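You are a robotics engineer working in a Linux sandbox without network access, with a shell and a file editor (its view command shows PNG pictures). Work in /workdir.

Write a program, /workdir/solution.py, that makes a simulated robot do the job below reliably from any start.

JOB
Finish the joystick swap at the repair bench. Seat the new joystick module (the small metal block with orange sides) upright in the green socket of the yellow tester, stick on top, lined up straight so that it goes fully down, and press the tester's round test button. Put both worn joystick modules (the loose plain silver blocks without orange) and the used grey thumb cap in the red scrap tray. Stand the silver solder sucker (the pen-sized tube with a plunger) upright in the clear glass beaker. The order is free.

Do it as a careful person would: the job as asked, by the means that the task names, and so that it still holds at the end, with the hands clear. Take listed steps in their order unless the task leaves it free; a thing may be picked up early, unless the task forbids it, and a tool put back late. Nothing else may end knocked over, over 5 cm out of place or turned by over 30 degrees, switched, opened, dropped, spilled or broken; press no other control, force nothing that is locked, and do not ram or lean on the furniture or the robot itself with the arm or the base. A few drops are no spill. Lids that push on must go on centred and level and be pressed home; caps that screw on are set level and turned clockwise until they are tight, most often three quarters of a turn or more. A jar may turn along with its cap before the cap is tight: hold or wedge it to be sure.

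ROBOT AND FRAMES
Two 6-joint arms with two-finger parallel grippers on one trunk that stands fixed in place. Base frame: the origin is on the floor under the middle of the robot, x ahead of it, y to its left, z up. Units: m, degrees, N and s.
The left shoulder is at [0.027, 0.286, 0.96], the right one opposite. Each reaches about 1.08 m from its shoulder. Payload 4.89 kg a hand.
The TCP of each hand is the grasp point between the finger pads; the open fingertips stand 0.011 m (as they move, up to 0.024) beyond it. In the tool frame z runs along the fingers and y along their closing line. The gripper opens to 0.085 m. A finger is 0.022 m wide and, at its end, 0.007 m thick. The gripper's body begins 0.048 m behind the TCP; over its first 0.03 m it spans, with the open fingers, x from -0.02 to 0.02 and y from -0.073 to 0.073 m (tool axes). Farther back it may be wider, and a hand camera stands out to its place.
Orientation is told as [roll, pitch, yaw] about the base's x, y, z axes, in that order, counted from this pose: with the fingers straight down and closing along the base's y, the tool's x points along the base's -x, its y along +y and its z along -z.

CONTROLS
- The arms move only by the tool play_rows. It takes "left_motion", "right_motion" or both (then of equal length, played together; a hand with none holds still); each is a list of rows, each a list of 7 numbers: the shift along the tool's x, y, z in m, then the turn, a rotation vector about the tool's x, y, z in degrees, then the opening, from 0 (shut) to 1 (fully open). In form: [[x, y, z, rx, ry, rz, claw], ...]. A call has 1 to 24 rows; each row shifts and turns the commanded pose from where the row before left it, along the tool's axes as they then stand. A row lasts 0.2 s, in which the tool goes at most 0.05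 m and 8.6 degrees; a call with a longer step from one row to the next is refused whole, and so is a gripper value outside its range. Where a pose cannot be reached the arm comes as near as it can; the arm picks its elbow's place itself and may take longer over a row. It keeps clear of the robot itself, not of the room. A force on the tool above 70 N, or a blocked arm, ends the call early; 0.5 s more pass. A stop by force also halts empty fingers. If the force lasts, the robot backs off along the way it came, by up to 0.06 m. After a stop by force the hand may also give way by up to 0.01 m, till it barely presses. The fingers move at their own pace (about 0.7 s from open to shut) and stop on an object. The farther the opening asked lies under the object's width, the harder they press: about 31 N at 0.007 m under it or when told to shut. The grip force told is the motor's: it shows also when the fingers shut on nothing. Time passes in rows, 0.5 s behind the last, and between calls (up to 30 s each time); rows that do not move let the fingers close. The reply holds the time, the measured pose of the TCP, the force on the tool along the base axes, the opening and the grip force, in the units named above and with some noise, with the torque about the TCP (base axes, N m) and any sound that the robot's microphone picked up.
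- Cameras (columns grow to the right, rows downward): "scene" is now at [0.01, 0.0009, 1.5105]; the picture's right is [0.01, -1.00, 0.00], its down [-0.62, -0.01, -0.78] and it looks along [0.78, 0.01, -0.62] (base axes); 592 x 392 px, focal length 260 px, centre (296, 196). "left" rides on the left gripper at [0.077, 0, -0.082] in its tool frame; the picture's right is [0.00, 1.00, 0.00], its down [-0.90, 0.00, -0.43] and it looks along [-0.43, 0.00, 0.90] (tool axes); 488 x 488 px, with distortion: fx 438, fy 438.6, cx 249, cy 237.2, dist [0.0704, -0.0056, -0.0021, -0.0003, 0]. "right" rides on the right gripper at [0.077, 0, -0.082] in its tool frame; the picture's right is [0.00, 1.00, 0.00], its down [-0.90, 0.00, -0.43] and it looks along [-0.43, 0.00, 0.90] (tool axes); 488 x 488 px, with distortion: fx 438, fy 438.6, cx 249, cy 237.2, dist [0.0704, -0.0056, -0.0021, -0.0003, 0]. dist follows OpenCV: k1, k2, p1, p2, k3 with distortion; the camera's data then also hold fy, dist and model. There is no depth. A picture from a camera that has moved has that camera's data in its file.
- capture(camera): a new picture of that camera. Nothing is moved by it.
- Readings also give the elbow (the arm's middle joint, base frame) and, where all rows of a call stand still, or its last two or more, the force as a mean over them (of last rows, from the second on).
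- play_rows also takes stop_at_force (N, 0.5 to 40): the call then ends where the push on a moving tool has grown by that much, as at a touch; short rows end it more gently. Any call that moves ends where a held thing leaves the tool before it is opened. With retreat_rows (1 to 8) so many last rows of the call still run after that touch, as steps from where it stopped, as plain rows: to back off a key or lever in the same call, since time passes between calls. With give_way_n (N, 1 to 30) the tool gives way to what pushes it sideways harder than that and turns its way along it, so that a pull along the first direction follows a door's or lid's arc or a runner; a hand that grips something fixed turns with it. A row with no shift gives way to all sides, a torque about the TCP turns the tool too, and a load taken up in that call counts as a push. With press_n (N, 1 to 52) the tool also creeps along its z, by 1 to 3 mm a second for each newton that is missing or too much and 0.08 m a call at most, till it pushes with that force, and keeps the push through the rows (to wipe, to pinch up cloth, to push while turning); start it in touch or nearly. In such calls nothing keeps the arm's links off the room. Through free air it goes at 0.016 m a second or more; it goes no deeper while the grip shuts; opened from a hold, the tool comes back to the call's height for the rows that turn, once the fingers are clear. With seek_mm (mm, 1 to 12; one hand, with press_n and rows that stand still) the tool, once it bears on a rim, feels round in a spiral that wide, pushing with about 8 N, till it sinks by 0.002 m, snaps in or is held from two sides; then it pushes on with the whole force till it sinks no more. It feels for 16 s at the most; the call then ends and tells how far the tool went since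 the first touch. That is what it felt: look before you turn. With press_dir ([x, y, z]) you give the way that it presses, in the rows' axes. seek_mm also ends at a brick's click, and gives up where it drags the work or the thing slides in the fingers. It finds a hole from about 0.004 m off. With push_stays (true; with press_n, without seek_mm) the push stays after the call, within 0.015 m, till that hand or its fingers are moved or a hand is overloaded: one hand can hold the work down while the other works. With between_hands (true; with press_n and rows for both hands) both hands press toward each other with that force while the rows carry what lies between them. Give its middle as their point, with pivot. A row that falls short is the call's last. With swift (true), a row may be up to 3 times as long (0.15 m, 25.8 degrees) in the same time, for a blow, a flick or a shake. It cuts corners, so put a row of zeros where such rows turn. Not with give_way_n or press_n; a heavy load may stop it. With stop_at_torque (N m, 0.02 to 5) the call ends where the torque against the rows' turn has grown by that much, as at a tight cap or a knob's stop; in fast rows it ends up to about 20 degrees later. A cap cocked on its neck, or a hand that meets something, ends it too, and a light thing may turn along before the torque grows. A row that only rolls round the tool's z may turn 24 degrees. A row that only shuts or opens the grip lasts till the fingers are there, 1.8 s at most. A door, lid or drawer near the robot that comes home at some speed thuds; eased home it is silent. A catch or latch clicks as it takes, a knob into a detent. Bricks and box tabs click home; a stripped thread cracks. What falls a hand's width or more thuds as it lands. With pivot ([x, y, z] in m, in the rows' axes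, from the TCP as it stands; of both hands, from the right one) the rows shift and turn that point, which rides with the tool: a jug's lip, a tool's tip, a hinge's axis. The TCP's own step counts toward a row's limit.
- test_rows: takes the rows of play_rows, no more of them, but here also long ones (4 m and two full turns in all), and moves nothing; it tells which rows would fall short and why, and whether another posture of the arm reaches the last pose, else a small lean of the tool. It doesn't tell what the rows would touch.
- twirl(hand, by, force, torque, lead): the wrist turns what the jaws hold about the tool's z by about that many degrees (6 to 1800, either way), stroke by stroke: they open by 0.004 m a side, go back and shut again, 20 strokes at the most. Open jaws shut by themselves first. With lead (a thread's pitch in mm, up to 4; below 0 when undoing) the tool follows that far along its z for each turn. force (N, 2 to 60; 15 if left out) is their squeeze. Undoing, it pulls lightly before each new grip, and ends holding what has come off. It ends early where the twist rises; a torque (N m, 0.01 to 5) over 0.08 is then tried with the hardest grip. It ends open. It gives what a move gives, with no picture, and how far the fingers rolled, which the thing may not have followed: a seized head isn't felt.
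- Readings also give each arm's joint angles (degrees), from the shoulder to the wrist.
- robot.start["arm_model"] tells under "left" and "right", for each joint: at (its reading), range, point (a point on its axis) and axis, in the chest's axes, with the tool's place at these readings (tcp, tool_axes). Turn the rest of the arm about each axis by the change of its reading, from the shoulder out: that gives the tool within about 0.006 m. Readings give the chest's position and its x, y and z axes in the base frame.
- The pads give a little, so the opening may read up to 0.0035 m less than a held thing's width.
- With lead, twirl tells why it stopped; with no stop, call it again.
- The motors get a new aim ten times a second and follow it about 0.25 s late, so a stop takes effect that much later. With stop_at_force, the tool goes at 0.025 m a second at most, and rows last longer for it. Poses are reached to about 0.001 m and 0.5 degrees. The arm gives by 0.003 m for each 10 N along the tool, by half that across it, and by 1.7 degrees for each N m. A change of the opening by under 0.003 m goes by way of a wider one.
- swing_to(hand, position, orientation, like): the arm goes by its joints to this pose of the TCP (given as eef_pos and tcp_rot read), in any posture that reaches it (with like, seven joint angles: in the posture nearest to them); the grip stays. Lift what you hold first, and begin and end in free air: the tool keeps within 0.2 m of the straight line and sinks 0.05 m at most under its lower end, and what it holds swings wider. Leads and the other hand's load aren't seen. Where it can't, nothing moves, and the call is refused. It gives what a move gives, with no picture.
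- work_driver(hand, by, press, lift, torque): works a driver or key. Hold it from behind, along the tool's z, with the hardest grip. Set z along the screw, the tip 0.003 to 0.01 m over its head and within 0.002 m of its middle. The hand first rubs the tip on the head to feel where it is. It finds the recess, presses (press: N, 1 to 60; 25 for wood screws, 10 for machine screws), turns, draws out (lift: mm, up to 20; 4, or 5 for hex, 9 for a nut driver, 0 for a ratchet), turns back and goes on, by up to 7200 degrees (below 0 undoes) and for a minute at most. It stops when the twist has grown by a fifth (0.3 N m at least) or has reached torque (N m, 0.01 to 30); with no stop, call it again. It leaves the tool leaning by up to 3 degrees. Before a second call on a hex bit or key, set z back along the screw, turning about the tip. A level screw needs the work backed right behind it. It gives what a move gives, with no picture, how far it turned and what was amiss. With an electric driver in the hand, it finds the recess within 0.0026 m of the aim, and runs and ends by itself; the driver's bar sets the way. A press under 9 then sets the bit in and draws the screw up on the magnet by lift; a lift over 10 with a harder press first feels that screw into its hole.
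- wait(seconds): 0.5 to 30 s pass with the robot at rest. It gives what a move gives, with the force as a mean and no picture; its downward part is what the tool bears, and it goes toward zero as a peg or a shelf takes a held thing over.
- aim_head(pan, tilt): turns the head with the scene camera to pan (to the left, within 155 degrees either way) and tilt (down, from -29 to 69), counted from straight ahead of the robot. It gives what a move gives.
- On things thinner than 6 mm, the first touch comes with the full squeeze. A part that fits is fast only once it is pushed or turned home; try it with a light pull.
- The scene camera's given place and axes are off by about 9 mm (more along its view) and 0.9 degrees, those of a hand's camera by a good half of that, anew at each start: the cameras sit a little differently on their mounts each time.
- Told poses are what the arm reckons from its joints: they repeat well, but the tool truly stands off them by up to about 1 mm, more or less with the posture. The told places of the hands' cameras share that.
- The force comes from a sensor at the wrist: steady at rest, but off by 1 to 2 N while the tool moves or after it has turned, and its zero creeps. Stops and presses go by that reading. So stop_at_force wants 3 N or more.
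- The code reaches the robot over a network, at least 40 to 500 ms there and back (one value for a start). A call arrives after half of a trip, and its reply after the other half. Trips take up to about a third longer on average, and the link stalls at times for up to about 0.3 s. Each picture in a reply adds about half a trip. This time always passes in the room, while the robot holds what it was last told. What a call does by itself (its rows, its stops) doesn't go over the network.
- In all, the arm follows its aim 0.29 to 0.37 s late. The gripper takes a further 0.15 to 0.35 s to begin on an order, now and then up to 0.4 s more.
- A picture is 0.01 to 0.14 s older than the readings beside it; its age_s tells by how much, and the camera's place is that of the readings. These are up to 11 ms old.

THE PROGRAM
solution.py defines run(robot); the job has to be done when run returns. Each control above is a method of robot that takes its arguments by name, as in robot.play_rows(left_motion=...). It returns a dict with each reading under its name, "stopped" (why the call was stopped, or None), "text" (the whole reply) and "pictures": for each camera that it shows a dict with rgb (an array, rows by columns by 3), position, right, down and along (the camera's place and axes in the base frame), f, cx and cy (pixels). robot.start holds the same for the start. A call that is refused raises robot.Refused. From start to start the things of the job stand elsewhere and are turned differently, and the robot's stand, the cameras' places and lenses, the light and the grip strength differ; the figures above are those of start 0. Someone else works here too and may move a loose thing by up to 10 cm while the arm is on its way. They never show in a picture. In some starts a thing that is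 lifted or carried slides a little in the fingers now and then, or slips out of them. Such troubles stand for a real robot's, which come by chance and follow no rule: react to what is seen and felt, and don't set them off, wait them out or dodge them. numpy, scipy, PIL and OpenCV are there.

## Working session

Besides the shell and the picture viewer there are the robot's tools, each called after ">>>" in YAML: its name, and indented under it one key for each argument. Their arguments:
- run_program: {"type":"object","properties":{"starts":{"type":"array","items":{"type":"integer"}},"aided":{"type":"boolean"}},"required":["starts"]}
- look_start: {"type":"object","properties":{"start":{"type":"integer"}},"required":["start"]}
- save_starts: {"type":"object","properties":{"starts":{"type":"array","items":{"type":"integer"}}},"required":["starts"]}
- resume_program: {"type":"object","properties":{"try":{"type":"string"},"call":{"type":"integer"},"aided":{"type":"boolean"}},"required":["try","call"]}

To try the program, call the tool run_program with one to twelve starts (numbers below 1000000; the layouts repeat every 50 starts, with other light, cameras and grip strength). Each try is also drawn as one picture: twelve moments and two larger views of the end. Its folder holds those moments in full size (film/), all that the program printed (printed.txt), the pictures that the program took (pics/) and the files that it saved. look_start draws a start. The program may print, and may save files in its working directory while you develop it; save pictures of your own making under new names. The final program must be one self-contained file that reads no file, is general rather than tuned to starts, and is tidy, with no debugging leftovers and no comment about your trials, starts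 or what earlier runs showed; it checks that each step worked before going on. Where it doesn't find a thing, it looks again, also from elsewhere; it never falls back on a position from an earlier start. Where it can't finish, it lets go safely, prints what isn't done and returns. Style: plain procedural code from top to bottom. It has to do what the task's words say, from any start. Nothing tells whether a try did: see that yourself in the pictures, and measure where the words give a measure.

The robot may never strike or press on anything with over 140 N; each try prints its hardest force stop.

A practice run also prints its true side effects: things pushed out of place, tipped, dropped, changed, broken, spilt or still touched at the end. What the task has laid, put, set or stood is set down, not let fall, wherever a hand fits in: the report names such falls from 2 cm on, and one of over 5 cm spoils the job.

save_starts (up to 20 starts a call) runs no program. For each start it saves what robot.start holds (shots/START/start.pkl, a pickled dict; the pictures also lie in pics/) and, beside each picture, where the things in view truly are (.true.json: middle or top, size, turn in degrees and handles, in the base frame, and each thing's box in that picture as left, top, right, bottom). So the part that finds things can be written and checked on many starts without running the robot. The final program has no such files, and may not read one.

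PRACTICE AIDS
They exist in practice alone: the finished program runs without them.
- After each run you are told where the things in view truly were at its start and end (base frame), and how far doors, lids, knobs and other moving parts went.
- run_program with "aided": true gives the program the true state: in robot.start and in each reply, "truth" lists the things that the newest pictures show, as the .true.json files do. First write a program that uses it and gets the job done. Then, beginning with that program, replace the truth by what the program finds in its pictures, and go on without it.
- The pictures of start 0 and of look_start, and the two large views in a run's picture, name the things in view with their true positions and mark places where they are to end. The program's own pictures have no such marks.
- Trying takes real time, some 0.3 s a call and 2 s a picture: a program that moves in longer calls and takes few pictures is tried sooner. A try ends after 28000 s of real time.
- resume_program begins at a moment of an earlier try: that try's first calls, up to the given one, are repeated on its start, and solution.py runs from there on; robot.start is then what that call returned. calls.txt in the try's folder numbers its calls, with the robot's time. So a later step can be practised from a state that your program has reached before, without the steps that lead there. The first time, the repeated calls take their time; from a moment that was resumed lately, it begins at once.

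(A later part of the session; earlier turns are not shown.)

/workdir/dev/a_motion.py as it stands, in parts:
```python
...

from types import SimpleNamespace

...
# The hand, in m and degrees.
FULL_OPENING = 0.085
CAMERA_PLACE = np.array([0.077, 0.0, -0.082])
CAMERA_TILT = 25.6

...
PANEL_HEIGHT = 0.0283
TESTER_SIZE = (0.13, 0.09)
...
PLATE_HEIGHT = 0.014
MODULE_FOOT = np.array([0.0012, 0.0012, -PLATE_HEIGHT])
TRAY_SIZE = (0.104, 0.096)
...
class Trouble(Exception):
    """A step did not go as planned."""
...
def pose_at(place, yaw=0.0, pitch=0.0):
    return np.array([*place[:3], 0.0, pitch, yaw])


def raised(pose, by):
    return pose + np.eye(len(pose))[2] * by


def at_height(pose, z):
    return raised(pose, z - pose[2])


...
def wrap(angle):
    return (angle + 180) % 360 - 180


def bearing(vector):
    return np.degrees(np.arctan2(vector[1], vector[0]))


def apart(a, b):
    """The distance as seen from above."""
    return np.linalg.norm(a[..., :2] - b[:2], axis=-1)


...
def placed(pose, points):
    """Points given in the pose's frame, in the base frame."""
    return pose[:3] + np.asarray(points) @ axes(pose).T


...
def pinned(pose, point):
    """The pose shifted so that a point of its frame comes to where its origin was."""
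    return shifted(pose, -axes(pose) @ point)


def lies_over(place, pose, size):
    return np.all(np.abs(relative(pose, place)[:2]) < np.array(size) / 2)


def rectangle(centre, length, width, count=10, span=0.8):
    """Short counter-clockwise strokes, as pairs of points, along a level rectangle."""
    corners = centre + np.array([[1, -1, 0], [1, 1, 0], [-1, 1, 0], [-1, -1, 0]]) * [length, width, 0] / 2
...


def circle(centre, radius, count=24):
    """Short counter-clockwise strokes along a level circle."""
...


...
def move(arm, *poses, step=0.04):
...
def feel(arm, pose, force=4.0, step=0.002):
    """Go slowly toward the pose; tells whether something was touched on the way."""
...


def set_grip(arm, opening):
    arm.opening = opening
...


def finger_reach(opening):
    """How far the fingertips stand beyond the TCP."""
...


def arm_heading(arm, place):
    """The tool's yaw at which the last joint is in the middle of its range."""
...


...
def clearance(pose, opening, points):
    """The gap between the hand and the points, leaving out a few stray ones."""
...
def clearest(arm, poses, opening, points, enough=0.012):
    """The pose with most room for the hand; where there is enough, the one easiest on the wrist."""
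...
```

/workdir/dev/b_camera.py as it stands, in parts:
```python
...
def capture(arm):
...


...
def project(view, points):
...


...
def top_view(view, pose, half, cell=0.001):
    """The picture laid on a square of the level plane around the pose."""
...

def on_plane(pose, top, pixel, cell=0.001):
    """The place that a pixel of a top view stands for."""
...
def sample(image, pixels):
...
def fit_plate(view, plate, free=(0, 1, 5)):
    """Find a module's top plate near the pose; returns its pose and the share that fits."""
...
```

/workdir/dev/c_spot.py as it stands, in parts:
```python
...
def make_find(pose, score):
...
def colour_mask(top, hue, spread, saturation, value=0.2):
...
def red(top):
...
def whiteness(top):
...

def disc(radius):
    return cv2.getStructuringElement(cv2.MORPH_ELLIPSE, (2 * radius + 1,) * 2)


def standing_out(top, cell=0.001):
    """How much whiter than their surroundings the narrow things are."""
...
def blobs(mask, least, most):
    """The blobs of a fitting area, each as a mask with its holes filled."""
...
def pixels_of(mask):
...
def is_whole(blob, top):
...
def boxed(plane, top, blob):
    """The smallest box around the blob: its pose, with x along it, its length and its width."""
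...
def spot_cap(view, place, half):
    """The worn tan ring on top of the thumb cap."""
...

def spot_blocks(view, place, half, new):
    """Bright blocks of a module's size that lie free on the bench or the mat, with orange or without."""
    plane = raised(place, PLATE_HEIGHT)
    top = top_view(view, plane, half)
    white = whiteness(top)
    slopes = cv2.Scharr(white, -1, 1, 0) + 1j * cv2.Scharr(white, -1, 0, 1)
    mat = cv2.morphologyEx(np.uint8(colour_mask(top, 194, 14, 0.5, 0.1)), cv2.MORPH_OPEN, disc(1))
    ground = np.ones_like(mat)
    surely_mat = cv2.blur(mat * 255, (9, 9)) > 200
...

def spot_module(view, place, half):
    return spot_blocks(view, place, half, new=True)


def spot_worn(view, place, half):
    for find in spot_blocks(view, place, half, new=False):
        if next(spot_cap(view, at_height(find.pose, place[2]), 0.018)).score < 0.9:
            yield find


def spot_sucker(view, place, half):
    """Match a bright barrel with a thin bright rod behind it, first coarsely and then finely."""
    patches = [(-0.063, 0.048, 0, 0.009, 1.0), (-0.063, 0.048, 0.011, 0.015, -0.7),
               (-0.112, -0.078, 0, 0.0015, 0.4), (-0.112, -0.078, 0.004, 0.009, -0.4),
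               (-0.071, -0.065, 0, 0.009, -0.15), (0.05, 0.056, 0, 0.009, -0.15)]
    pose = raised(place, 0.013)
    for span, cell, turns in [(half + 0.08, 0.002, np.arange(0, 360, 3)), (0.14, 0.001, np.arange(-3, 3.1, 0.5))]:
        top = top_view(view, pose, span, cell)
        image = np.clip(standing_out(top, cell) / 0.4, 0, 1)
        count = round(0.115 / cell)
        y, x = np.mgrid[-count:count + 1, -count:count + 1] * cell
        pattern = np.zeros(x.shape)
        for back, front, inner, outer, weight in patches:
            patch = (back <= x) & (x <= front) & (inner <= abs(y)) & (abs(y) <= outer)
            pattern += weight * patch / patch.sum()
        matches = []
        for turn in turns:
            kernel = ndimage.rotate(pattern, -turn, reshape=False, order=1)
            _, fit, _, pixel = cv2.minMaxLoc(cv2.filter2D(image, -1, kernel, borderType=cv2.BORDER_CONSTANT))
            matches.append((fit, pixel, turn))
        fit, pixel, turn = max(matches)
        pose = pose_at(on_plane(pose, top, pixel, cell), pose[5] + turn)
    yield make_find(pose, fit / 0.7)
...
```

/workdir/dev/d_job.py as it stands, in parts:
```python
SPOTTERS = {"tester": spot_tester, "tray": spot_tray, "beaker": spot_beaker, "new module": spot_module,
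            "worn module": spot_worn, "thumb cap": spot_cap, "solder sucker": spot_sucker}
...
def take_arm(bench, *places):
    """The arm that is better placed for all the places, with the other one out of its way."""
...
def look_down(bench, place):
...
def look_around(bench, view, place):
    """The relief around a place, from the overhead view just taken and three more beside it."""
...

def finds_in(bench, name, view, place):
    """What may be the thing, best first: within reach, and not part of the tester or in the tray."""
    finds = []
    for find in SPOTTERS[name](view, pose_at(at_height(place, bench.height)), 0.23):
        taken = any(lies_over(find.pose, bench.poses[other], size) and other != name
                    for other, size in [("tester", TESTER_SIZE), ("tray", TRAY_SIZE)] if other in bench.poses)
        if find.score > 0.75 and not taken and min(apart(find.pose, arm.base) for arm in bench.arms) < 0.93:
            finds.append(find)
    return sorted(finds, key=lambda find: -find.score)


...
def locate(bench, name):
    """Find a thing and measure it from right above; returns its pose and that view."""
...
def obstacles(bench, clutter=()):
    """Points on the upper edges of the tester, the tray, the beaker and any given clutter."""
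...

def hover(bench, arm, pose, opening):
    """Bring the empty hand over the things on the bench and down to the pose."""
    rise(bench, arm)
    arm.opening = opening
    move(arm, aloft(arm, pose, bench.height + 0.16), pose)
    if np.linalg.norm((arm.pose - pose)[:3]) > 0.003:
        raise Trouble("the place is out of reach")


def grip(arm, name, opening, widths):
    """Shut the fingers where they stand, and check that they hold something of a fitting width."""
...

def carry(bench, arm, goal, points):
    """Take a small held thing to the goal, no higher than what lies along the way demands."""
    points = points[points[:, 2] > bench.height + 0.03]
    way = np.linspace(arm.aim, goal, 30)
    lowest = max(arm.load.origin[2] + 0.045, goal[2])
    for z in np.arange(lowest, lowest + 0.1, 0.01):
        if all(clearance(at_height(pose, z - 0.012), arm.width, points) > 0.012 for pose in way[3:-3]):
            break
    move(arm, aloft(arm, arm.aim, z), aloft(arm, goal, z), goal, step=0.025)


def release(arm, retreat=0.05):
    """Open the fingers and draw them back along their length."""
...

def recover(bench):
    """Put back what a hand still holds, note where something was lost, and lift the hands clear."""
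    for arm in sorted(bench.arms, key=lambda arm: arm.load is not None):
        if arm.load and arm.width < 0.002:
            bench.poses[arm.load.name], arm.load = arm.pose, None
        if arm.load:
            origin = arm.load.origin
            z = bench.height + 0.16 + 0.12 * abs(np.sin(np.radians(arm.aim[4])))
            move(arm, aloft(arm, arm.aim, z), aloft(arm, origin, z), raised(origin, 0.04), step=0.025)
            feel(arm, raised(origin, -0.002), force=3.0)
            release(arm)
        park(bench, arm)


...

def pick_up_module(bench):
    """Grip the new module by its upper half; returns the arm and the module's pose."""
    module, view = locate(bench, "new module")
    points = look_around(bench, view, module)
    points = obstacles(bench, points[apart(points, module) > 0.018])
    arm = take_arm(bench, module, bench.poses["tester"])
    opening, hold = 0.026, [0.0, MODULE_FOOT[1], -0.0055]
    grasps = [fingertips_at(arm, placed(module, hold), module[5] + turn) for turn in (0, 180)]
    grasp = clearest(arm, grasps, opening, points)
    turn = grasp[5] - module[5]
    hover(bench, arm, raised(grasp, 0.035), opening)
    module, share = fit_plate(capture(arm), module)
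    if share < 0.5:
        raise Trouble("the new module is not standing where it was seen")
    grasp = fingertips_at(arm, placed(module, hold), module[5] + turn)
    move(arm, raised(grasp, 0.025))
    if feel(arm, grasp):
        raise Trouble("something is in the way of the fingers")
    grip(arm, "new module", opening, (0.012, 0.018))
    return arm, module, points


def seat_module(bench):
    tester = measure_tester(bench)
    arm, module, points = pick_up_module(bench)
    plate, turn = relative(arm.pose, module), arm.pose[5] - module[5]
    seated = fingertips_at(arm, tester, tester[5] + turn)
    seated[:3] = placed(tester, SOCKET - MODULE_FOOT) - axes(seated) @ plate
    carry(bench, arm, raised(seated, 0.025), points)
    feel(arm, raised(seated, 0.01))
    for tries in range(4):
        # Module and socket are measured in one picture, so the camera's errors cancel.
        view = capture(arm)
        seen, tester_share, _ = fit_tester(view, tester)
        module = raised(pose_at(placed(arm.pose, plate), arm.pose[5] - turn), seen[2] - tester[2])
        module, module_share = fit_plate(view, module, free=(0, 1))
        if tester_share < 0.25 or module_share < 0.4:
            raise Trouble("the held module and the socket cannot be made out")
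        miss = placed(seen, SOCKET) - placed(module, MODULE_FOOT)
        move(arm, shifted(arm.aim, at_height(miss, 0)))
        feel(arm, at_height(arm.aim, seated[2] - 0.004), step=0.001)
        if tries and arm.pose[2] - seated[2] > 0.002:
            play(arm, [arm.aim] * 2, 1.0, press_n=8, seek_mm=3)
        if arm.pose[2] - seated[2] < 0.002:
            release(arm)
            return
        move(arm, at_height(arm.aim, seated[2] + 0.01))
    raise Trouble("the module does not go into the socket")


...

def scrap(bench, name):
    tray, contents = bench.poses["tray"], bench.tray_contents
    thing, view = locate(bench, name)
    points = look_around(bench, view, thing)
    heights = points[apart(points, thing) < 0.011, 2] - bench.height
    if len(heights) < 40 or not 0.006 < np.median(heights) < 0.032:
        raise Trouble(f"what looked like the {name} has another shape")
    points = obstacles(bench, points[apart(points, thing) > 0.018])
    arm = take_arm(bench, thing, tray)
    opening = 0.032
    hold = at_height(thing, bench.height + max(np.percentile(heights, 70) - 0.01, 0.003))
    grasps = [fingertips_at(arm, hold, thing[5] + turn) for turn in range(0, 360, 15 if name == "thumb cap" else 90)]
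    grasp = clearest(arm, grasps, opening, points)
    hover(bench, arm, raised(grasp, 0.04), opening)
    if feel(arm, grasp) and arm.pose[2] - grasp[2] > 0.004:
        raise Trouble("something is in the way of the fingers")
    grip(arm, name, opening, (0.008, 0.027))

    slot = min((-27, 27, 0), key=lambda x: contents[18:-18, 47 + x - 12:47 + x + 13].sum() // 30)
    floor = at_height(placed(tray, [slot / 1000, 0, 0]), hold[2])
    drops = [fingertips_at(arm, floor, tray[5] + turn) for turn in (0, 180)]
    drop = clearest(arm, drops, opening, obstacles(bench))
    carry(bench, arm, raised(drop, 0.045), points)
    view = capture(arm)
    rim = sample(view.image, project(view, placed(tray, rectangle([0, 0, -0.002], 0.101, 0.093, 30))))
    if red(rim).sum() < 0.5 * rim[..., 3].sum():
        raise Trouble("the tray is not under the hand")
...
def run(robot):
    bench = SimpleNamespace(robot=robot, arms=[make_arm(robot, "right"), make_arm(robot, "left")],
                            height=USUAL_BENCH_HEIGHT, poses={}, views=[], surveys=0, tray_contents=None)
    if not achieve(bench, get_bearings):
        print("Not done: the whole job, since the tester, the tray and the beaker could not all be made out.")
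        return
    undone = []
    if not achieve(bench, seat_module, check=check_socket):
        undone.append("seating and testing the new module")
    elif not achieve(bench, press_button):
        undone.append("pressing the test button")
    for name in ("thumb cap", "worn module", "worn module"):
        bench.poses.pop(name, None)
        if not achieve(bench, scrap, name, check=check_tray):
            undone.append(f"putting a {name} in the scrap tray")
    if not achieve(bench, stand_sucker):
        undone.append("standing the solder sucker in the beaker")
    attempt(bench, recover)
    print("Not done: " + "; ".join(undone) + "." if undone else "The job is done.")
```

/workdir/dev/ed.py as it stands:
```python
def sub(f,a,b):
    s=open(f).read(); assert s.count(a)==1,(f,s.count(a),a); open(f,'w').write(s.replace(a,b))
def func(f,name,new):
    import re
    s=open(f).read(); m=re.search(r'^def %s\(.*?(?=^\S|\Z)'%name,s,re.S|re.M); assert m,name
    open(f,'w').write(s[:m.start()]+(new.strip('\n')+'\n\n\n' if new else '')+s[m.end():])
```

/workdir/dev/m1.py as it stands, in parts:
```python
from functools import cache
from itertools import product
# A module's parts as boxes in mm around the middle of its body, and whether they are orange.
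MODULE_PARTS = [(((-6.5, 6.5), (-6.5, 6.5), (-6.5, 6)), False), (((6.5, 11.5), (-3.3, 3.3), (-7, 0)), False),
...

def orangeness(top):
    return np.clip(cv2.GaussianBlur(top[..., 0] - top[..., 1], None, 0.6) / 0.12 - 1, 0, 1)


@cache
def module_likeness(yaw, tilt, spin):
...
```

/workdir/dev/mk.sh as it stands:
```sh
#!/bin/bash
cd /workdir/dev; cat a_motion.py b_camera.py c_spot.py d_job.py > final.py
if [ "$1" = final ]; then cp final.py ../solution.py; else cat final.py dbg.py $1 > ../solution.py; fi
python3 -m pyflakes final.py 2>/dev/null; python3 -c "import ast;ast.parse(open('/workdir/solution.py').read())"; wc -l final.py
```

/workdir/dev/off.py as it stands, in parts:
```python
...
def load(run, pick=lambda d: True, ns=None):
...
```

```bash
cd /workdir/dev; python3 - <<'E'
from ed import *
f='a_motion.py'
sub(f,"from types import SimpleNamespace","from functools import cache\nfrom itertools import product\nfrom types import SimpleNamespace")
func(f,'fingertips_at','''
def fingertips_at(arm, place, yaw, pitch=0.0):
    """The tool pose that has the tips of the nearly shut fingers at the place."""
    heading = arm_heading(arm, place)
    return pinned(pose_at(place, heading + wrap(yaw - heading), pitch), [0, 0, -finger_reach(0.016)])
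''')
f='c_spot.py'
sub(f,'''def disc(''','''def orangeness(top):
    return np.clip(cv2.GaussianBlur(top[..., 0] - top[..., 1], None, 0.6) / 0.12 - 1, 0, 1)


def disc(''')
func(f,'spot_blocks','''
@cache
def draw_module(yaw, tilt, spin):
    """The new module from above, in cells of half a mm, with one channel for metal and one for orange."""
    metal, orange = (1, 0), (0, 1.5)
    boxes = [([(-6.5, 6.5), (-6.5, 6.5), (-6.5, 6)], metal), ([(6.5, 11.5), (-3.3, 3.3), (-7, 0)], metal),
             ([(-1, 1), (-1, 1), (6, 14)], metal),
             ([(-9.2, -6.5), (-4.3, 4.3), (-5, 5)], orange), ([(-4.3, 4.3), (6.5, 9.2), (-5, 5)], orange)]
    turn = Rotation.from_euler("ZYZ", [yaw, -tilt, spin], degrees=True)
    parts = [(turn.apply(list(product(*box))), colour) for box, colour in boxes]
    image = np.zeros((195, 195, 2), np.float32)
    for corners, colour in sorted(parts, key=lambda part: part[0][:, 2].mean()):
        cv2.fillConvexPoly(image, cv2.convexHull(np.int32(corners[:, :2] * 6 + 97.5)), colour)
    return cv2.resize(image, (65, 65), interpolation=cv2.INTER_AREA)
''')
func(f,'spot_module','''
def spot_module(view, place, half):
    """Match the ways the new module can rest to each orange patch; fallen over, its yaw points to its base."""
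    plane = raised(place, 0.01)
    top = top_view(view, plane, half)
    rests = [*product(range(0, 360, 3), [0], [0]), *product(range(0, 360, 10), [90, 128], range(0, 360, 90))]
    for blob in blobs(ndimage.binary_dilation(orangeness(top) > 0.5, disc(4)), 120, 700):
        patch = pose_at(boxed(plane, top, blob)[0])
        close = top_view(view, patch, 0.035, 0.0005)
        orange = orangeness(close)
        metal = np.clip(standing_out(close, 0.0005) / 0.3 - 0.3, 0, 1) * (1 - orange)
        image = np.dstack([metal, 1.5 * orange])[18:-18, 18:-18]
        fit, pixel, (yaw, tilt, _) = max(
            (*cv2.minMaxLoc(cv2.matchTemplate(image, draw_module(*rest), cv2.TM_CCOEFF_NORMED))[1::2], rest)
            for rest in rests)
        yield make_find(pose_at(on_plane(patch, image, np.add(pixel, 32), 0.0005), yaw, -tilt), fit / 0.73)
''')
func(f,'spot_worn','''
def spot_worn(view, place, half):
    """Bright blocks of a module's size, without orange, that lie free on the bench or the mat."""
    plane = raised(place, PLATE_HEIGHT)
    top = top_view(view, plane, half)
    white, orange = whiteness(top), orangeness(top) > 0.5
    for blob in blobs(orange, 400, np.inf):
        orange &= ~ndimage.binary_dilation(blob, iterations=2)
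    slopes = cv2.Scharr(white, -1, 1, 0) + 1j * cv2.Scharr(white, -1, 0, 1)
    mat = cv2.morphologyEx(np.uint8(colour_mask(top, 194, 14, 0.5, 0.1)), cv2.MORPH_OPEN, disc(1))
    ground = np.ones_like(mat)
    surely_mat = cv2.blur(mat * 255, (9, 9)) > 200
    if surely_mat.any():
        cv2.fillConvexPoly(ground, cv2.convexHull(pixels_of(surely_mat)), 0)
    for blob in blobs(cv2.morphologyEx(np.uint8(standing_out(top) > 0.25), cv2.MORPH_CLOSE, disc(1)), 100, 800):
        gap = ndimage.distance_transform_edt(~blob)
        around = (gap > 2) & (gap < 8)
        background = np.percentile(white[around], 75)
        blob &= white > 0.7 * background + 0.3 * np.percentile(white[blob], 80)
        if blob.sum() < 70 or (ground | mat)[around].mean() < 0.6 or not is_whole(blob, top):
            continue
        pose, length, width = boxed(plane, top, blob)
        if width < 0.012 or not 0.015 < length < 0.032 or orange[gap < 4].sum() >= 8:
            continue
        if next(spot_cap(view, at_height(pose, place[2]), 0.018)).score < 0.9:
            pose[5] = np.angle(np.sum((slopes ** 4 / (abs(slopes) ** 2 + 1e-9))[gap < 2]), deg=True) / 4
            yield make_find(pose, (white[blob].mean() - background) / 0.25)
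''')
f='d_job.py'
func(f,'finds_in','''
def finds_in(bench, name, view, place):
    """What may be the thing, best first: within reach, and not part of the tester or in the tray."""
    taken = {"tester": TESTER_SIZE, "tray": TRAY_SIZE}
    taken.pop("tester" if name == "new module" else name, None)
    finds = [find for find in SPOTTERS[name](view, pose_at(at_height(place, bench.height)), 0.23)
             if find.score > 0.75 and min(apart(find.pose, arm.base) for arm in bench.arms) < 0.93
             and not any(lies_over(find.pose, bench.poses[other], taken[other]) for other in taken.keys() & bench.poses)]
    return sorted(finds, key=lambda find: -find.score)
''')
sub(f,'''def hover(''','''def examine(bench, name):
    """Locate a small thing; returns its pose, the place to hold it at, and the obstacles around it."""
    thing, view = locate(bench, name)
    points = look_around(bench, view, thing)
    floor = bench.height + PANEL_HEIGHT * lies_over(thing, bench.poses["tester"], TESTER_SIZE)
    heights = points[apart(points, thing) < 0.011, 2] - floor
    if len(heights) < 40 or not 0.006 < np.median(heights) < 0.032:
        bench.decoys.append(bench.poses.pop(name))
        raise Trouble(f"what looked like the {name} has another shape")
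    hold = at_height(thing[:3], floor + max(np.percentile(heights, 70) - 0.01, 0.003))
    return thing, hold, obstacles(bench, points[(apart(points, thing) > 0.018) & (points[:, 2] > floor + 0.003)])


def hover(''')
sub(f,'''def carry(''','''def pick_up(bench, arm, name, grasp):
    hover(bench, arm, raised(grasp, 0.04), SMALL_OPENING)
    if feel(arm, grasp) and arm.pose[2] - grasp[2] > 0.005:
        raise Trouble("something is in the way of the fingers")
    grip(arm, name, SMALL_OPENING, (0.008, 0.027))


def carry(''')
sub(f,'''def recover(''','''def set_down(arm, drop):
    """Lower what is held till it touches, and let go."""
    if not feel(arm, raised(drop, -0.015), force=3.0) or arm.pose[2] - drop[2] > 0.025:
        raise Trouble(f"the {arm.load.name} did not touch down where it should")
    release(arm)


def recover(''')
func(f,'pick_up_module','''
def free_module(bench, arm, module, hold, points):
    """Move the new module to where there is room; one that has fallen over is turned toward its base."""
    grasp, pitch = fingertips_at(arm, raised(hold, 0.001), module[5], -25), 45
    if not module[4] or clearance(grasp, SMALL_OPENING, points) < 0:
        grasps = [fingertips_at(arm, hold, module[5] + turn) for turn in range(0, 360, 90)]
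        grasp, pitch = clearest(arm, grasps, SMALL_OPENING, points), 0
    home, neighbours = bench.module_home
    places = at_height(home[:3], bench.height + 0.007) + [[0, 0, 0], *circle([0, 0, 0], 0.025, 6)[:, 0]]
    drops = [fingertips_at(arm, place, bearing(place - arm.base) + turn, pitch)
             for place in places for turn in range(-90, 91, 30)]
    drop = clearest(arm, drops, SMALL_OPENING, neighbours, enough=0.04)
    pick_up(bench, arm, "new module", grasp)
    carry(bench, arm, raised(drop, 0.045), points)
    set_down(arm, drop)


def pick_up_module(bench):
    """Grip the new module by its upper half; returns the arm, the module's pose and the obstacles."""
    opening, upper_half = 0.026, [0.0, MODULE_FOOT[1], -0.0055]
    for _ in range(5):
        found, hold, points = examine(bench, "new module")
        bench.module_home = bench.module_home or (found, points)
        arm = take_arm(bench, found, bench.poses["tester"])
        module = pose_at(at_height(found, bench.height + PLATE_HEIGHT), found[5])
        grasps = [fingertips_at(arm, placed(module, upper_half), module[5] + turn) for turn in (0, 180)]
        grasp = clearest(arm, grasps, opening, points)
        if not found[4] and hold[2] < module[2] and clearance(grasp, opening, points) > 0:
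            break
        free_module(bench, arm, found, hold, points)
    else:
        raise Trouble("the new module cannot be made to stand free")
    turn = grasp[5] - module[5]
    hover(bench, arm, raised(grasp, 0.035), opening)
    module, share = fit_plate(capture(arm), module)
    if share < 0.5:
        raise Trouble("the new module is not standing where it was seen")
    grasp = fingertips_at(arm, placed(module, upper_half), module[5] + turn)
    move(arm, raised(grasp, 0.025))
    if feel(arm, grasp):
        raise Trouble("something is in the way of the fingers")
    grip(arm, "new module", opening, (0.012, 0.018))
    return arm, module, points
''')
sub(f,'''seek_mm=3)
        if arm.pose[2] - seated[2] < 0.002:''','''seek_mm=4)
        if arm.pose[2] - seated[2] < (0.0045 if tries else 0.002):''')
func(f,'scrap','''
def scrap(bench, name):
    tray = bench.poses["tray"]
    thing, hold, points = examine(bench, name)
    arm = take_arm(bench, thing, tray)
    grasps = [fingertips_at(arm, hold, thing[5] + turn) for turn in range(0, 360, 15 if name == "thumb cap" else 90)]
    pick_up(bench, arm, name, clearest(arm, grasps, SMALL_OPENING, points))

    slot = min((-27, 27, 0), key=lambda x: bench.tray_contents[18:-18, 47 + x - 12:47 + x + 13].sum() // 30)
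    floor = at_height(placed(tray, [slot / 1000, 0, 0]), hold[2])
    drops = [fingertips_at(arm, floor, tray[5] + turn) for turn in (0, 180)]
    drop = clearest(arm, drops, SMALL_OPENING, obstacles(bench))
    carry(bench, arm, raised(drop, 0.045), points)
    view = capture(arm)
    rim = sample(view.image, project(view, placed(tray, rectangle([0, 0, -0.002], 0.101, 0.093, 30))))
    if red(rim).sum() < 0.5 * rim[..., 3].sum():
        raise Trouble("the tray is not under the hand")
    set_down(arm, drop)
''')
sub(f,"surveys=0, tray_contents=None)","surveys=0, decoys=[],\n                            tray_contents=None, module_home=None)")
sub(f,'''< 0.93
''','''< 0.93
             and sum(apart(find.pose, decoy) < 0.01 for decoy in bench.decoys) < 2
''')
sub('a_motion.py',"FULL_OPENING = 0.085\n","FULL_OPENING = 0.085\nSMALL_OPENING = 0.032\n")
E
cat > x3.py <<'E'
# harness: loses held things at random moments of the carry
_carry = carry
_left = {'new module': 3, 'thumb cap': 1, 'worn module': 2}
_rng = None
def carry(bench, arm, goal, points):
    global _rng
    if _rng is None: _rng = np.random.default_rng(int(arm.pose[0] * 1e4) + _SEED)
    n = arm.load.name
    if _left[n] and _sys._getframe(1).f_code.co_name != 'free_module' and (n != 'worn module' or _left[n] == 2 or arm.pose[0] < 0.74):
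        _left[n] -= 1
        h = _rng.uniform(0.02, 0.035)
        move(arm, raised(arm.aim, h))
        if n == 'thumb cap':
            p = raised(arm.aim, 0.07); move(arm, p); p[5] = bearing(p[:3] - arm.base) + 60 * np.sign(arm.base[1]); p[4] = 65; move(arm, p); feel(arm, raised(p, -0.07), step=0.004)
        load, arm.load = arm.load, None
        set_grip(arm, 0.03); set_grip(arm, 0); arm.load = load
        raise Trouble('HARNESS drop ' + n)
    _carry(bench, arm, goal, points)
def stand_sucker(bench): pass
_scrap = scrap
def scrap(bench, name):
    if name == 'thumb cap' and not _left[name]:
        v = look_down(bench, bench.poses[name]); p = pose_at(bench.robot.known['used thumb cap'])
        look_around(bench, look_down(bench, p), p); bench.tray_contents = bench.tray_contents * 0 - 1; return
    _scrap(bench, name)
_SEED = 0
_MORE += ['free_module']
E
./mk.sh x3.py
```

```text
1085 final.py
```

>>> run_program:
  starts: [23,26,32,33,34,36]
  aided: true

```text
start 23: the program ran to its end; ended at 1255 s after 703 calls; force stops 0; side effects: none; picture: runs/019_start23/film.png
truly, at the start (base frame, m): new joystick module middle [0.521, 0.287, 0.861], turned -90.0 degrees; tester socket top [0.47, 0.208, 0.878], turned -90.0 degrees; drift tester test button middle [0.448, 0.148, 0.88], slid to -0.0 (shut 0.0, open 0.002); worn joystick module middle [0.812, -0.099, 0.866], turned -114.0 degrees; scrap tray top [0.436, -0.012, 0.852], turned 87.0 degrees; worn joystick module middle [0.618, -0.032, 0.857], turned -90.0 degrees; used thumb cap middle [0.394, 0.26, 0.859], turned 115.0 degrees; solder sucker middle [0.758, -0.133, 0.865], turned -82.0 degrees; water beaker middle [0.341, 0.117, 0.897], turned -67.0 degrees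; scrap tray middle [0.436, -0.012, 0.867], turned 87.0 degrees; stick drift tester middle [0.47, 0.17, 0.867], turned -90.0 degrees; tweezers middle [0.641, 0.182, 0.853], turned -90.0 degrees; tweezers leg middle [0.646, 0.18, 0.853], turned to -0.0 degrees (shut 0.0, open 4.0); pry tool middle [0.666, 0.195, 0.852], turned -94.0 degrees; solder sucker plunger middle [0.648, -0.149, 0.865], slid to -0.0 (shut 0.0, open 0.036); solder sucker release button middle [0.703, -0.141, 0.876], slid to -0.0 (shut 0.0, open 0.002)
truly, at the end (base frame, m): new joystick module middle [0.495, 0.251, 0.858], turned 39.0 degrees; tester socket top [0.47, 0.208, 0.878], turned -90.0 degrees; drift tester test button middle [0.448, 0.148, 0.88], slid to -0.0 (shut 0.0, open 0.002); worn joystick module middle [0.81, -0.104, 0.865], turned -112.0 degrees; scrap tray top [0.436, -0.012, 0.852], turned 87.0 degrees; worn joystick module middle [0.435, -0.037, 0.859], turned -4.0 degrees; used thumb cap middle [0.31, 0.232, 0.86], turned 147.0 degrees; solder sucker middle [0.758, -0.133, 0.865], turned -82.0 degrees; water beaker middle [0.341, 0.117, 0.897], turned -67.0 degrees; board brush middle [0.595, 0.65, 0.867], turned -10.0 degrees
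truly, parts that move: drift tester test button slides from 0 (shut) to 2 (open) mm: -0 at the start, -0 to -0 on the way, -0 at the end; tweezers leg turns from 0 (shut) to 4 (open) degrees: -0 at the start, -0 to -0 on the way, -0 at the end; solder sucker plunger slides from 0 (shut) to 36 (open) mm: -0 at the start, -0 to -0 on the way, -0 at the end; solder sucker release button slides from 0 (shut) to 2 (open) mm: -0 at the start, -0 to -0 on the way, -0 at the end; long holder jaw slides from 0 (shut) to 8 (open) mm: 0 at the start, 0 to 0 on the way, 0 at the end; long jaw clamp screw turns from 0 (shut) to 720 (open) degrees: 1.3 at the start, 1.3 to 1.3 on the way, 1.3 at the end; holder cradle turns from 0 (shut) to 40 (open) degrees: -0 at the start, -0 to -0 on the way, -0 at the end; short holder jaw slides from 0 (shut) to 1 (open) mm: 0 at the start, 0 to 0 on the way, 0 at the end
Trouble: HARNESS drop new module
Trouble: the module does not sit right in the socket
Trouble: HARNESS drop new module
Trouble: the module does not sit right in the socket
Trouble: HARNESS drop new module
Trouble: the module does not sit right in the socket
Trouble: something is in the way of the fingers
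Trouble: the module does not sit right in the socket
Trouble: something is in the way of the fingers
Trouble: the module does not sit right in the socket
Trouble: HARNESS drop thumb cap
Trouble: nothing new lies in the tray
Trouble: HARNESS drop worn module
Trouble: nothing new lies in the tray
Trouble: HARNESS drop worn module
Trouble: nothing new lies in the tray
Trouble: the worn module is nowhere to be seen
Trouble: nothing new lies in the tray
Trouble: the worn module is nowhere to be seen
Trouble: nothing new lies in the tray
Trouble: the worn module is nowhere to be seen
Trouble: nothing new lies in the tray
Trouble: the worn module is nowhere to be seen
Trouble: nothing new lies in the tray
Trouble: the worn module is nowhere to be seen
Trouble: nothing new lies in the tray
Not done: seating and testing the new module; putting a worn module in the scrap tray.

start 26: the program ran to its end; ended at 950 s after 446 calls; force stops 0; side effects: none; picture: runs/019_start26/film.png
truly, at the start (base frame, m): new joystick module middle [0.555, 0.1, 0.861], turned 29.0 degrees; tester socket top [0.47, 0.108, 0.878], turned -90.0 degrees; drift tester test button middle [0.448, 0.048, 0.88], slid to -0.0 (shut 0.0, open 0.002); worn joystick module middle [0.812, -0.199, 0.866], turned -114.0 degrees; scrap tray top [0.528, -0.226, 0.852], turned 173.0 degrees; worn joystick module middle [0.618, -0.132, 0.857], turned -90.0 degrees; used thumb cap middle [0.382, -0.12, 0.859], turned -167.0 degrees; solder sucker middle [0.758, -0.233, 0.865], turned -82.0 degrees; water beaker middle [0.337, -0.262, 0.897], turned 80.0 degrees; scrap tray middle [0.528, -0.226, 0.867], turned 173.0 degrees; solder sucker plunger middle [0.648, -0.249, 0.865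], slid to -0.0 (shut 0.0, open 0.036); solder sucker release button middle [0.703, -0.241, 0.876], slid to -0.0 (shut 0.0, open 0.002); stick drift tester middle [0.47, 0.07, 0.867], turned -90.0 degrees; joystick carton middle [0.736, -0.187, 0.866], turned -92.0 degrees; ring forceps middle [0.761, -0.262, 0.857], turned -90.0 degrees; forceps arm middle [0.749, -0.281, 0.857], turned to 0.0 degrees (shut 0.0, open 32.0)
truly, at the end (base frame, m): new joystick module middle [0.469, 0.108, 0.889], turned -90.0 degrees; tester socket top [0.47, 0.108, 0.878], turned -90.0 degrees; drift tester test button middle [0.448, 0.048, 0.88], slid to -0.0 (shut 0.0, open 0.002); scrap tray top [0.528, -0.226, 0.852], turned 173.0 degrees; used thumb cap middle [0.339, -0.079, 0.859], turned 169.0 degrees; solder sucker middle [0.758, -0.233, 0.865], turned -82.0 degrees; water beaker middle [0.337, -0.262, 0.897], turned 80.0 degrees
truly, parts that move: drift tester test button slides from 0 (shut) to 2 (open) mm: -0 at the start, -0 to 1.3 on the way, -0 at the end; solder sucker plunger slides from 0 (shut) to 36 (open) mm: -0 at the start, -0 to -0 on the way, -0 at the end; solder sucker release button slides from 0 (shut) to 2 (open) mm: -0 at the start, -0 to -0 on the way, -0 at the end; forceps arm turns from 0 (shut) to 32 (open) degrees: 0 at the start, 0 to 0 on the way, 0 at the end; tweezers leg turns from 0 (shut) to 4 (open) degrees: -0 at the start, -0 to -0 on the way, -0 at the end; long jaw clamp screw turns from 0 (shut) to 720 (open) degrees: 1.3 at the start, 1.3 to 1.3 on the way, 1.3 at the end; long holder jaw slides from 0 (shut) to 8 (open) mm: 0 at the start, 0 to 0 on the way, 0 at the end; holder cradle turns from 0 (shut) to 40 (open) degrees: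 -0 at the start, -0 to -0 on the way, -0 at the end
Trouble: HARNESS drop new module
Trouble: the module does not sit right in the socket
Trouble: HARNESS drop new module
Trouble: the module does not sit right in the socket
Trouble: HARNESS drop new module
Trouble: the module does not sit right in the socket
Trouble: HARNESS drop thumb cap
Trouble: nothing new lies in the tray
Trouble: HARNESS drop worn module
Trouble: nothing new lies in the tray
Trouble: something is in the way of the fingers
Trouble: nothing new lies in the tray
Trouble: something is in the way of the fingers
Trouble: nothing new lies in the tray
Trouble: something is in the way of the fingers
Trouble: nothing new lies in the tray
Trouble: something is in the way of the fingers
Trouble: nothing new lies in the tray
Trouble: something is in the way of the fingers
Trouble: nothing new lies in the tray
Trouble: something is in the way of the fingers
Trouble: nothing new lies in the tray
Trouble: something is in the way of the fingers
Trouble: nothing new lies in the tray
Trouble: something is in the way of the fingers
Trouble: nothing new lies in the tray
Trouble: something is in the way of the fingers
Trouble: nothing new lies in the tray
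Not done: putting a worn module in the scrap tray; putting a worn module in the scrap tray.

start 32: the program ran to its end; ended at 1494 s after 590 calls; force stops 0; side effects: new module on the floor; picture: runs/019_start32/film.png
truly, at the start (base frame, m): new joystick module middle [0.36, 0.007, 0.861], turned -157.0 degrees; tester socket top [0.52, 0.158, 0.878], turned -90.0 degrees; drift tester test button middle [0.498, 0.098, 0.88], slid to -0.0 (shut 0.0, open 0.002); worn joystick module middle [0.862, -0.149, 0.866], turned -114.0 degrees; scrap tray top [0.573, -0.145, 0.852], turned 136.0 degrees; worn joystick module middle [0.668, -0.082, 0.857], turned -90.0 degrees; used thumb cap middle [0.579, -0.045, 0.859], turned -65.0 degrees; solder sucker middle [0.808, -0.183, 0.865], turned -82.0 degrees; water beaker middle [0.445, -0.112, 0.897], turned 9.0 degrees; stick drift tester middle [0.52, 0.12, 0.867], turned -90.0 degrees; scrap tray middle [0.573, -0.145, 0.867], turned 136.0 degrees; tweezers middle [0.691, 0.132, 0.853], turned -90.0 degrees; tweezers leg middle [0.696, 0.13, 0.853], turned to -0.0 degrees (shut 0.0, open 4.0); solder sucker plunger middle [0.698, -0.199, 0.865], slid to -0.0 (shut 0.0, open 0.036)
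truly, at the end (base frame, m): tester socket top [0.52, 0.158, 0.878], turned -90.0 degrees; drift tester test button middle [0.498, 0.098, 0.88], slid to -0.0 (shut 0.0, open 0.002); scrap tray top [0.573, -0.145, 0.852], turned 136.0 degrees; used thumb cap middle [0.546, -0.029, 0.86], turned -103.0 degrees; solder sucker middle [0.808, -0.183, 0.865], turned -82.0 degrees; water beaker middle [0.445, -0.112, 0.897], turned 9.0 degrees; board brush middle [0.645, 0.6, 0.867], turned -10.0 degrees
truly, parts that move: drift tester test button slides from 0 (shut) to 2 (open) mm: -0 at the start, -0 to -0 on the way, -0 at the end; tweezers leg turns from 0 (shut) to 4 (open) degrees: -0 at the start, -0 to -0 on the way, -0 at the end; solder sucker plunger slides from 0 (shut) to 36 (open) mm: -0 at the start, -0 to -0 on the way, -0 at the end; holder cradle turns from 0 (shut) to 40 (open) degrees: -0 at the start, -0 to -0 on the way, -0 at the end; long jaw clamp screw turns from 0 (shut) to 720 (open) degrees: 1.3 at the start, 1.3 to 1.3 on the way, 1.3 at the end; long holder jaw slides from 0 (shut) to 8 (open) mm: 0 at the start, 0 to 0 on the way, 0 at the end; solder sucker release button slides from 0 (shut) to 2 (open) mm: -0 at the start, -0 to -0 on the way, -0 at the end; forceps arm turns from 0 (shut) to 32 (open) degrees: 0 at the start, 0 to 0 on the way, 0 at the end
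Trouble: HARNESS drop new module
Trouble: the module does not sit right in the socket
Trouble: HARNESS drop new module
Trouble: the module does not sit right in the socket
Trouble: the new module is nowhere to be seen
Trouble: the module does not sit right in the socket
Trouble: the new module is nowhere to be seen
Trouble: the module does not sit right in the socket
Trouble: the new module is nowhere to be seen
Trouble: the module does not sit right in the socket
Trouble: HARNESS drop thumb cap
Trouble: nothing new lies in the tray
Trouble: HARNESS drop worn module
Trouble: nothing new lies in the tray
Trouble: HARNESS drop worn module
Trouble: nothing new lies in the tray
Not done: seating and testing the new module.

start 33: the program ran to its end; ended at 959 s after 468 calls; force stops 0; side effects: used cap on the floor; picture: runs/019_start33/film.png
truly, at the start (base frame, m): new joystick module middle [0.681, -0.068, 0.861], turned -45.0 degrees; tester socket top [0.52, 0.208, 0.878], turned -90.0 degrees; drift tester test button middle [0.498, 0.148, 0.88], slid to -0.0 (shut 0.0, open 0.002); worn joystick module middle [0.862, -0.099, 0.866], turned -114.0 degrees; scrap tray top [0.615, -0.178, 0.852], turned 176.0 degrees; worn joystick module middle [0.668, -0.032, 0.857], turned -90.0 degrees; used thumb cap middle [0.37, 0.135, 0.859], turned -103.0 degrees; solder sucker middle [0.808, -0.133, 0.865], turned -82.0 degrees; water beaker middle [0.497, -0.186, 0.897], turned -84.0 degrees; stick drift tester middle [0.52, 0.17, 0.867], turned -90.0 degrees; tweezers middle [0.691, 0.182, 0.853], turned -90.0 degrees; tweezers leg middle [0.696, 0.18, 0.853], turned to -0.0 degrees (shut 0.0, open 4.0); pry tool middle [0.716,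 0.195, 0.852], turned -94.0 degrees; controller chassis middle [0.833, 0.05, 0.928], turned -90.0 degrees; long jaw clamp screw middle [0.877, 0.138, 0.92], turned to 1.3 degrees (shut 0.0, open 720.0); case screw middle [0.829, 0.287, 0.853], turned 97.0 degrees
truly, at the end (base frame, m): tester socket top [0.52, 0.208, 0.878], turned -90.0 degrees; scrap tray top [0.615, -0.178, 0.852], turned 176.0 degrees; used thumb cap middle [-0.142, 0.408, 0.009], turned 111.0 degrees; solder sucker middle [0.808, -0.132, 0.865], turned -83.0 degrees; water beaker middle [0.497, -0.186, 0.897], turned -84.0 degrees
truly, parts that move: drift tester test button slides from 0 (shut) to 2 (open) mm: -0 at the start, -0 to 1.4 on the way, -0 at the end; tweezers leg turns from 0 (shut) to 4 (open) degrees: -0 at the start, -0 to -0 on the way, -0 at the end; long jaw clamp screw turns from 0 (shut) to 720 (open) degrees: 1.3 at the start, 1.3 to 1.3 on the way, 1.3 at the end; holder cradle turns from 0 (shut) to 40 (open) degrees: -0 at the start, -0 to -0 on the way, -0 at the end; long holder jaw slides from 0 (shut) to 8 (open) mm: 0 at the start, 0 to 0 on the way, 0 at the end; solder sucker plunger slides from 0 (shut) to 36 (open) mm: -0 at the start, -0 to -0 on the way, -0 at the end; solder sucker release button slides from 0 (shut) to 2 (open) mm: -0 at the start, -0 to -0 on the way, -0 at the end; forceps arm turns from 0 (shut) to 32 (open) degrees: 0 at the start, 0 to 0 on the way, 0 at the end
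Trouble: HARNESS drop new module
Trouble: the module does not sit right in the socket
Trouble: HARNESS drop new module
Trouble: the module does not sit right in the socket
Trouble: HARNESS drop new module
Trouble: the module does not sit right in the socket
Trouble: HARNESS drop thumb cap
Trouble: nothing new lies in the tray
Trouble: HARNESS drop worn module
Trouble: nothing new lies in the tray
Trouble: HARNESS drop worn module
Trouble: nothing new lies in the tray
The job is done.

start 34: the program ran to its end; ended at 728 s after 378 calls; force stops 0; side effects: none; picture: runs/019_start34/film.png
truly, at the start (base frame, m): new joystick module middle [0.432, -0.001, 0.861], turned -53.0 degrees; tester socket top [0.57, 0.158, 0.878], turned -90.0 degrees; drift tester test button middle [0.548, 0.098, 0.88], slid to -0.0 (shut 0.0, open 0.002); worn joystick module middle [0.912, -0.149, 0.866], turned -114.0 degrees; scrap tray top [0.674, -0.169, 0.852], turned -106.0 degrees; worn joystick module middle [0.718, -0.082, 0.857], turned -90.0 degrees; used thumb cap middle [0.494, 0.199, 0.859], turned -142.0 degrees; solder sucker middle [0.858, -0.183, 0.865], turned -82.0 degrees; water beaker middle [0.487, -0.179, 0.897], turned 103.0 degrees; stick drift tester middle [0.57, 0.12, 0.867], turned -90.0 degrees; tweezers middle [0.741, 0.132, 0.853], turned -90.0 degrees; tweezers leg middle [0.746, 0.13, 0.853], turned to -0.0 degrees (shut 0.0, open 4.0); scrap tray middle [0.674, -0.169, 0.867], turned -106.0 degrees; pry tool middle [0.766, 0.145, 0.852], turned -94.0 degrees; solder sucker plunger middle [0.748, -0.199, 0.865], slid to -0.0 (shut 0.0, open 0.036)
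truly, at the end (base frame, m): tester socket top [0.57, 0.158, 0.878], turned -90.0 degrees; worn joystick module middle [0.681, -0.143, 0.863], turned -107.0 degrees; scrap tray top [0.674, -0.169, 0.852], turned -106.0 degrees; used thumb cap middle [0.477, 0.198, 0.859], turned -162.0 degrees; solder sucker middle [0.858, -0.183, 0.865], turned -82.0 degrees; water beaker middle [0.487, -0.179, 0.897], turned 103.0 degrees
truly, parts that move: drift tester test button slides from 0 (shut) to 2 (open) mm: -0 at the start, -0 to 1.4 on the way, -0 at the end; tweezers leg turns from 0 (shut) to 4 (open) degrees: -0 at the start, -0 to -0 on the way, -0 at the end; solder sucker plunger slides from 0 (shut) to 36 (open) mm: -0 at the start, -0 to -0 on the way, -0 at the end; long jaw clamp screw turns from 0 (shut) to 720 (open) degrees: 1.3 at the start, 1.3 to 1.3 on the way, 1.3 at the end; long holder jaw slides from 0 (shut) to 8 (open) mm: 0 at the start, 0 to 0 on the way, 0 at the end; holder cradle turns from 0 (shut) to 40 (open) degrees: -0 at the start, -0 to -0 on the way, -0 at the end; solder sucker release button slides from 0 (shut) to 2 (open) mm: -0 at the start, -0 to -0 on the way, -0 at the end; forceps arm turns from 0 (shut) to 32 (open) degrees: 0 at the start, 0 to 0 on the way, 0 at the end
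Trouble: HARNESS drop new module
Trouble: the module does not sit right in the socket
Trouble: HARNESS drop new module
Trouble: the module does not sit right in the socket
Trouble: HARNESS drop new module
Trouble: the module does not sit right in the socket
Trouble: HARNESS drop thumb cap
Trouble: nothing new lies in the tray
Trouble: HARNESS drop worn module
Trouble: nothing new lies in the tray
Trouble: HARNESS drop worn module
Trouble: nothing new lies in the tray
The job is done.

start 36: the program ran to its end; ended at 946 s after 499 calls; force stops 0; side effects: none; picture: runs/019_start36/film.png
truly, at the start (base frame, m): new joystick module middle [0.631, 0.063, 0.861], turned -177.0 degrees; tester socket top [0.52, 0.208, 0.878], turned -90.0 degrees; drift tester test button middle [0.498, 0.148, 0.88], slid to -0.0 (shut 0.0, open 0.002); worn joystick module middle [0.862, -0.099, 0.866], turned -114.0 degrees; scrap tray top [0.575, -0.175, 0.852], turned 7.0 degrees; worn joystick module middle [0.668, -0.032, 0.857], turned -90.0 degrees; used thumb cap middle [0.486, 0.06, 0.859], turned 10.0 degrees; solder sucker middle [0.808, -0.133, 0.865], turned -82.0 degrees; water beaker middle [0.489, -0.057, 0.897], turned -38.0 degrees; stick drift tester middle [0.52, 0.17, 0.867], turned -90.0 degrees; tweezers middle [0.691, 0.182, 0.853], turned -90.0 degrees; tweezers leg middle [0.696, 0.18, 0.853], turned to -0.0 degrees (shut 0.0, open 4.0); pry tool middle [0.716, 0.195, 0.852], turned -94.0 degrees; controller chassis middle [0.833, 0.05, 0.928], turned -90.0 degrees; controller front shell middle [0.789, 0.038, 0.871], turned -90.0 degrees; long jaw clamp screw middle [0.877, 0.138, 0.92], turned to 1.3 degrees (shut 0.0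, open 720.0)
truly, at the end (base frame, m): new joystick module middle [0.52, 0.207, 0.889], turned -91.0 degrees; tester socket top [0.52, 0.208, 0.878], turned -90.0 degrees; drift tester test button middle [0.498, 0.148, 0.88], slid to -0.0 (shut 0.0, open 0.002); worn joystick module middle [0.549, -0.176, 0.863], turned -173.0 degrees; scrap tray top [0.575, -0.175, 0.852], turned 7.0 degrees; worn joystick module middle [0.602, -0.17, 0.859], turned -83.0 degrees; used thumb cap middle [0.352, 0.103, 0.859], turned -155.0 degrees; solder sucker middle [0.808, -0.133, 0.865], turned -82.0 degrees; water beaker middle [0.489, -0.057, 0.897], turned -38.0 degrees
truly, parts that move: drift tester test button slides from 0 (shut) to 2 (open) mm: -0 at the start, -0 to 1.4 on the way, -0 at the end; tweezers leg turns from 0 (shut) to 4 (open) degrees: -0 at the start, -0 to -0 on the way, -0 at the end; long jaw clamp screw turns from 0 (shut) to 720 (open) degrees: 1.3 at the start, 1.3 to 1.3 on the way, 1.3 at the end; holder cradle turns from 0 (shut) to 40 (open) degrees: -0 at the start, -0 to -0 on the way, -0 at the end; long holder jaw slides from 0 (shut) to 8 (open) mm: 0 at the start, 0 to 0 on the way, 0 at the end; solder sucker plunger slides from 0 (shut) to 36 (open) mm: -0 at the start, -0 to -0 on the way, -0 at the end; solder sucker release button slides from 0 (shut) to 2 (open) mm: -0 at the start, -0 to -0 on the way, -0 at the end; short jaw clamp screw turns from 0 (shut) to 63 (open) degrees: 1.5 at the start, 1.5 to 1.5 on the way, 1.5 at the end
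Trouble: HARNESS drop new module
Trouble: the module does not sit right in the socket
Trouble: HARNESS drop new module
Trouble: the module does not sit right in the socket
Trouble: HARNESS drop new module
Trouble: the module does not sit right in the socket
Trouble: HARNESS drop thumb cap
Trouble: nothing new lies in the tray
Trouble: HARNESS drop worn module
Trouble: nothing new lies in the tray
Trouble: HARNESS drop worn module
Trouble: nothing new lies in the tray
The job is done.
```

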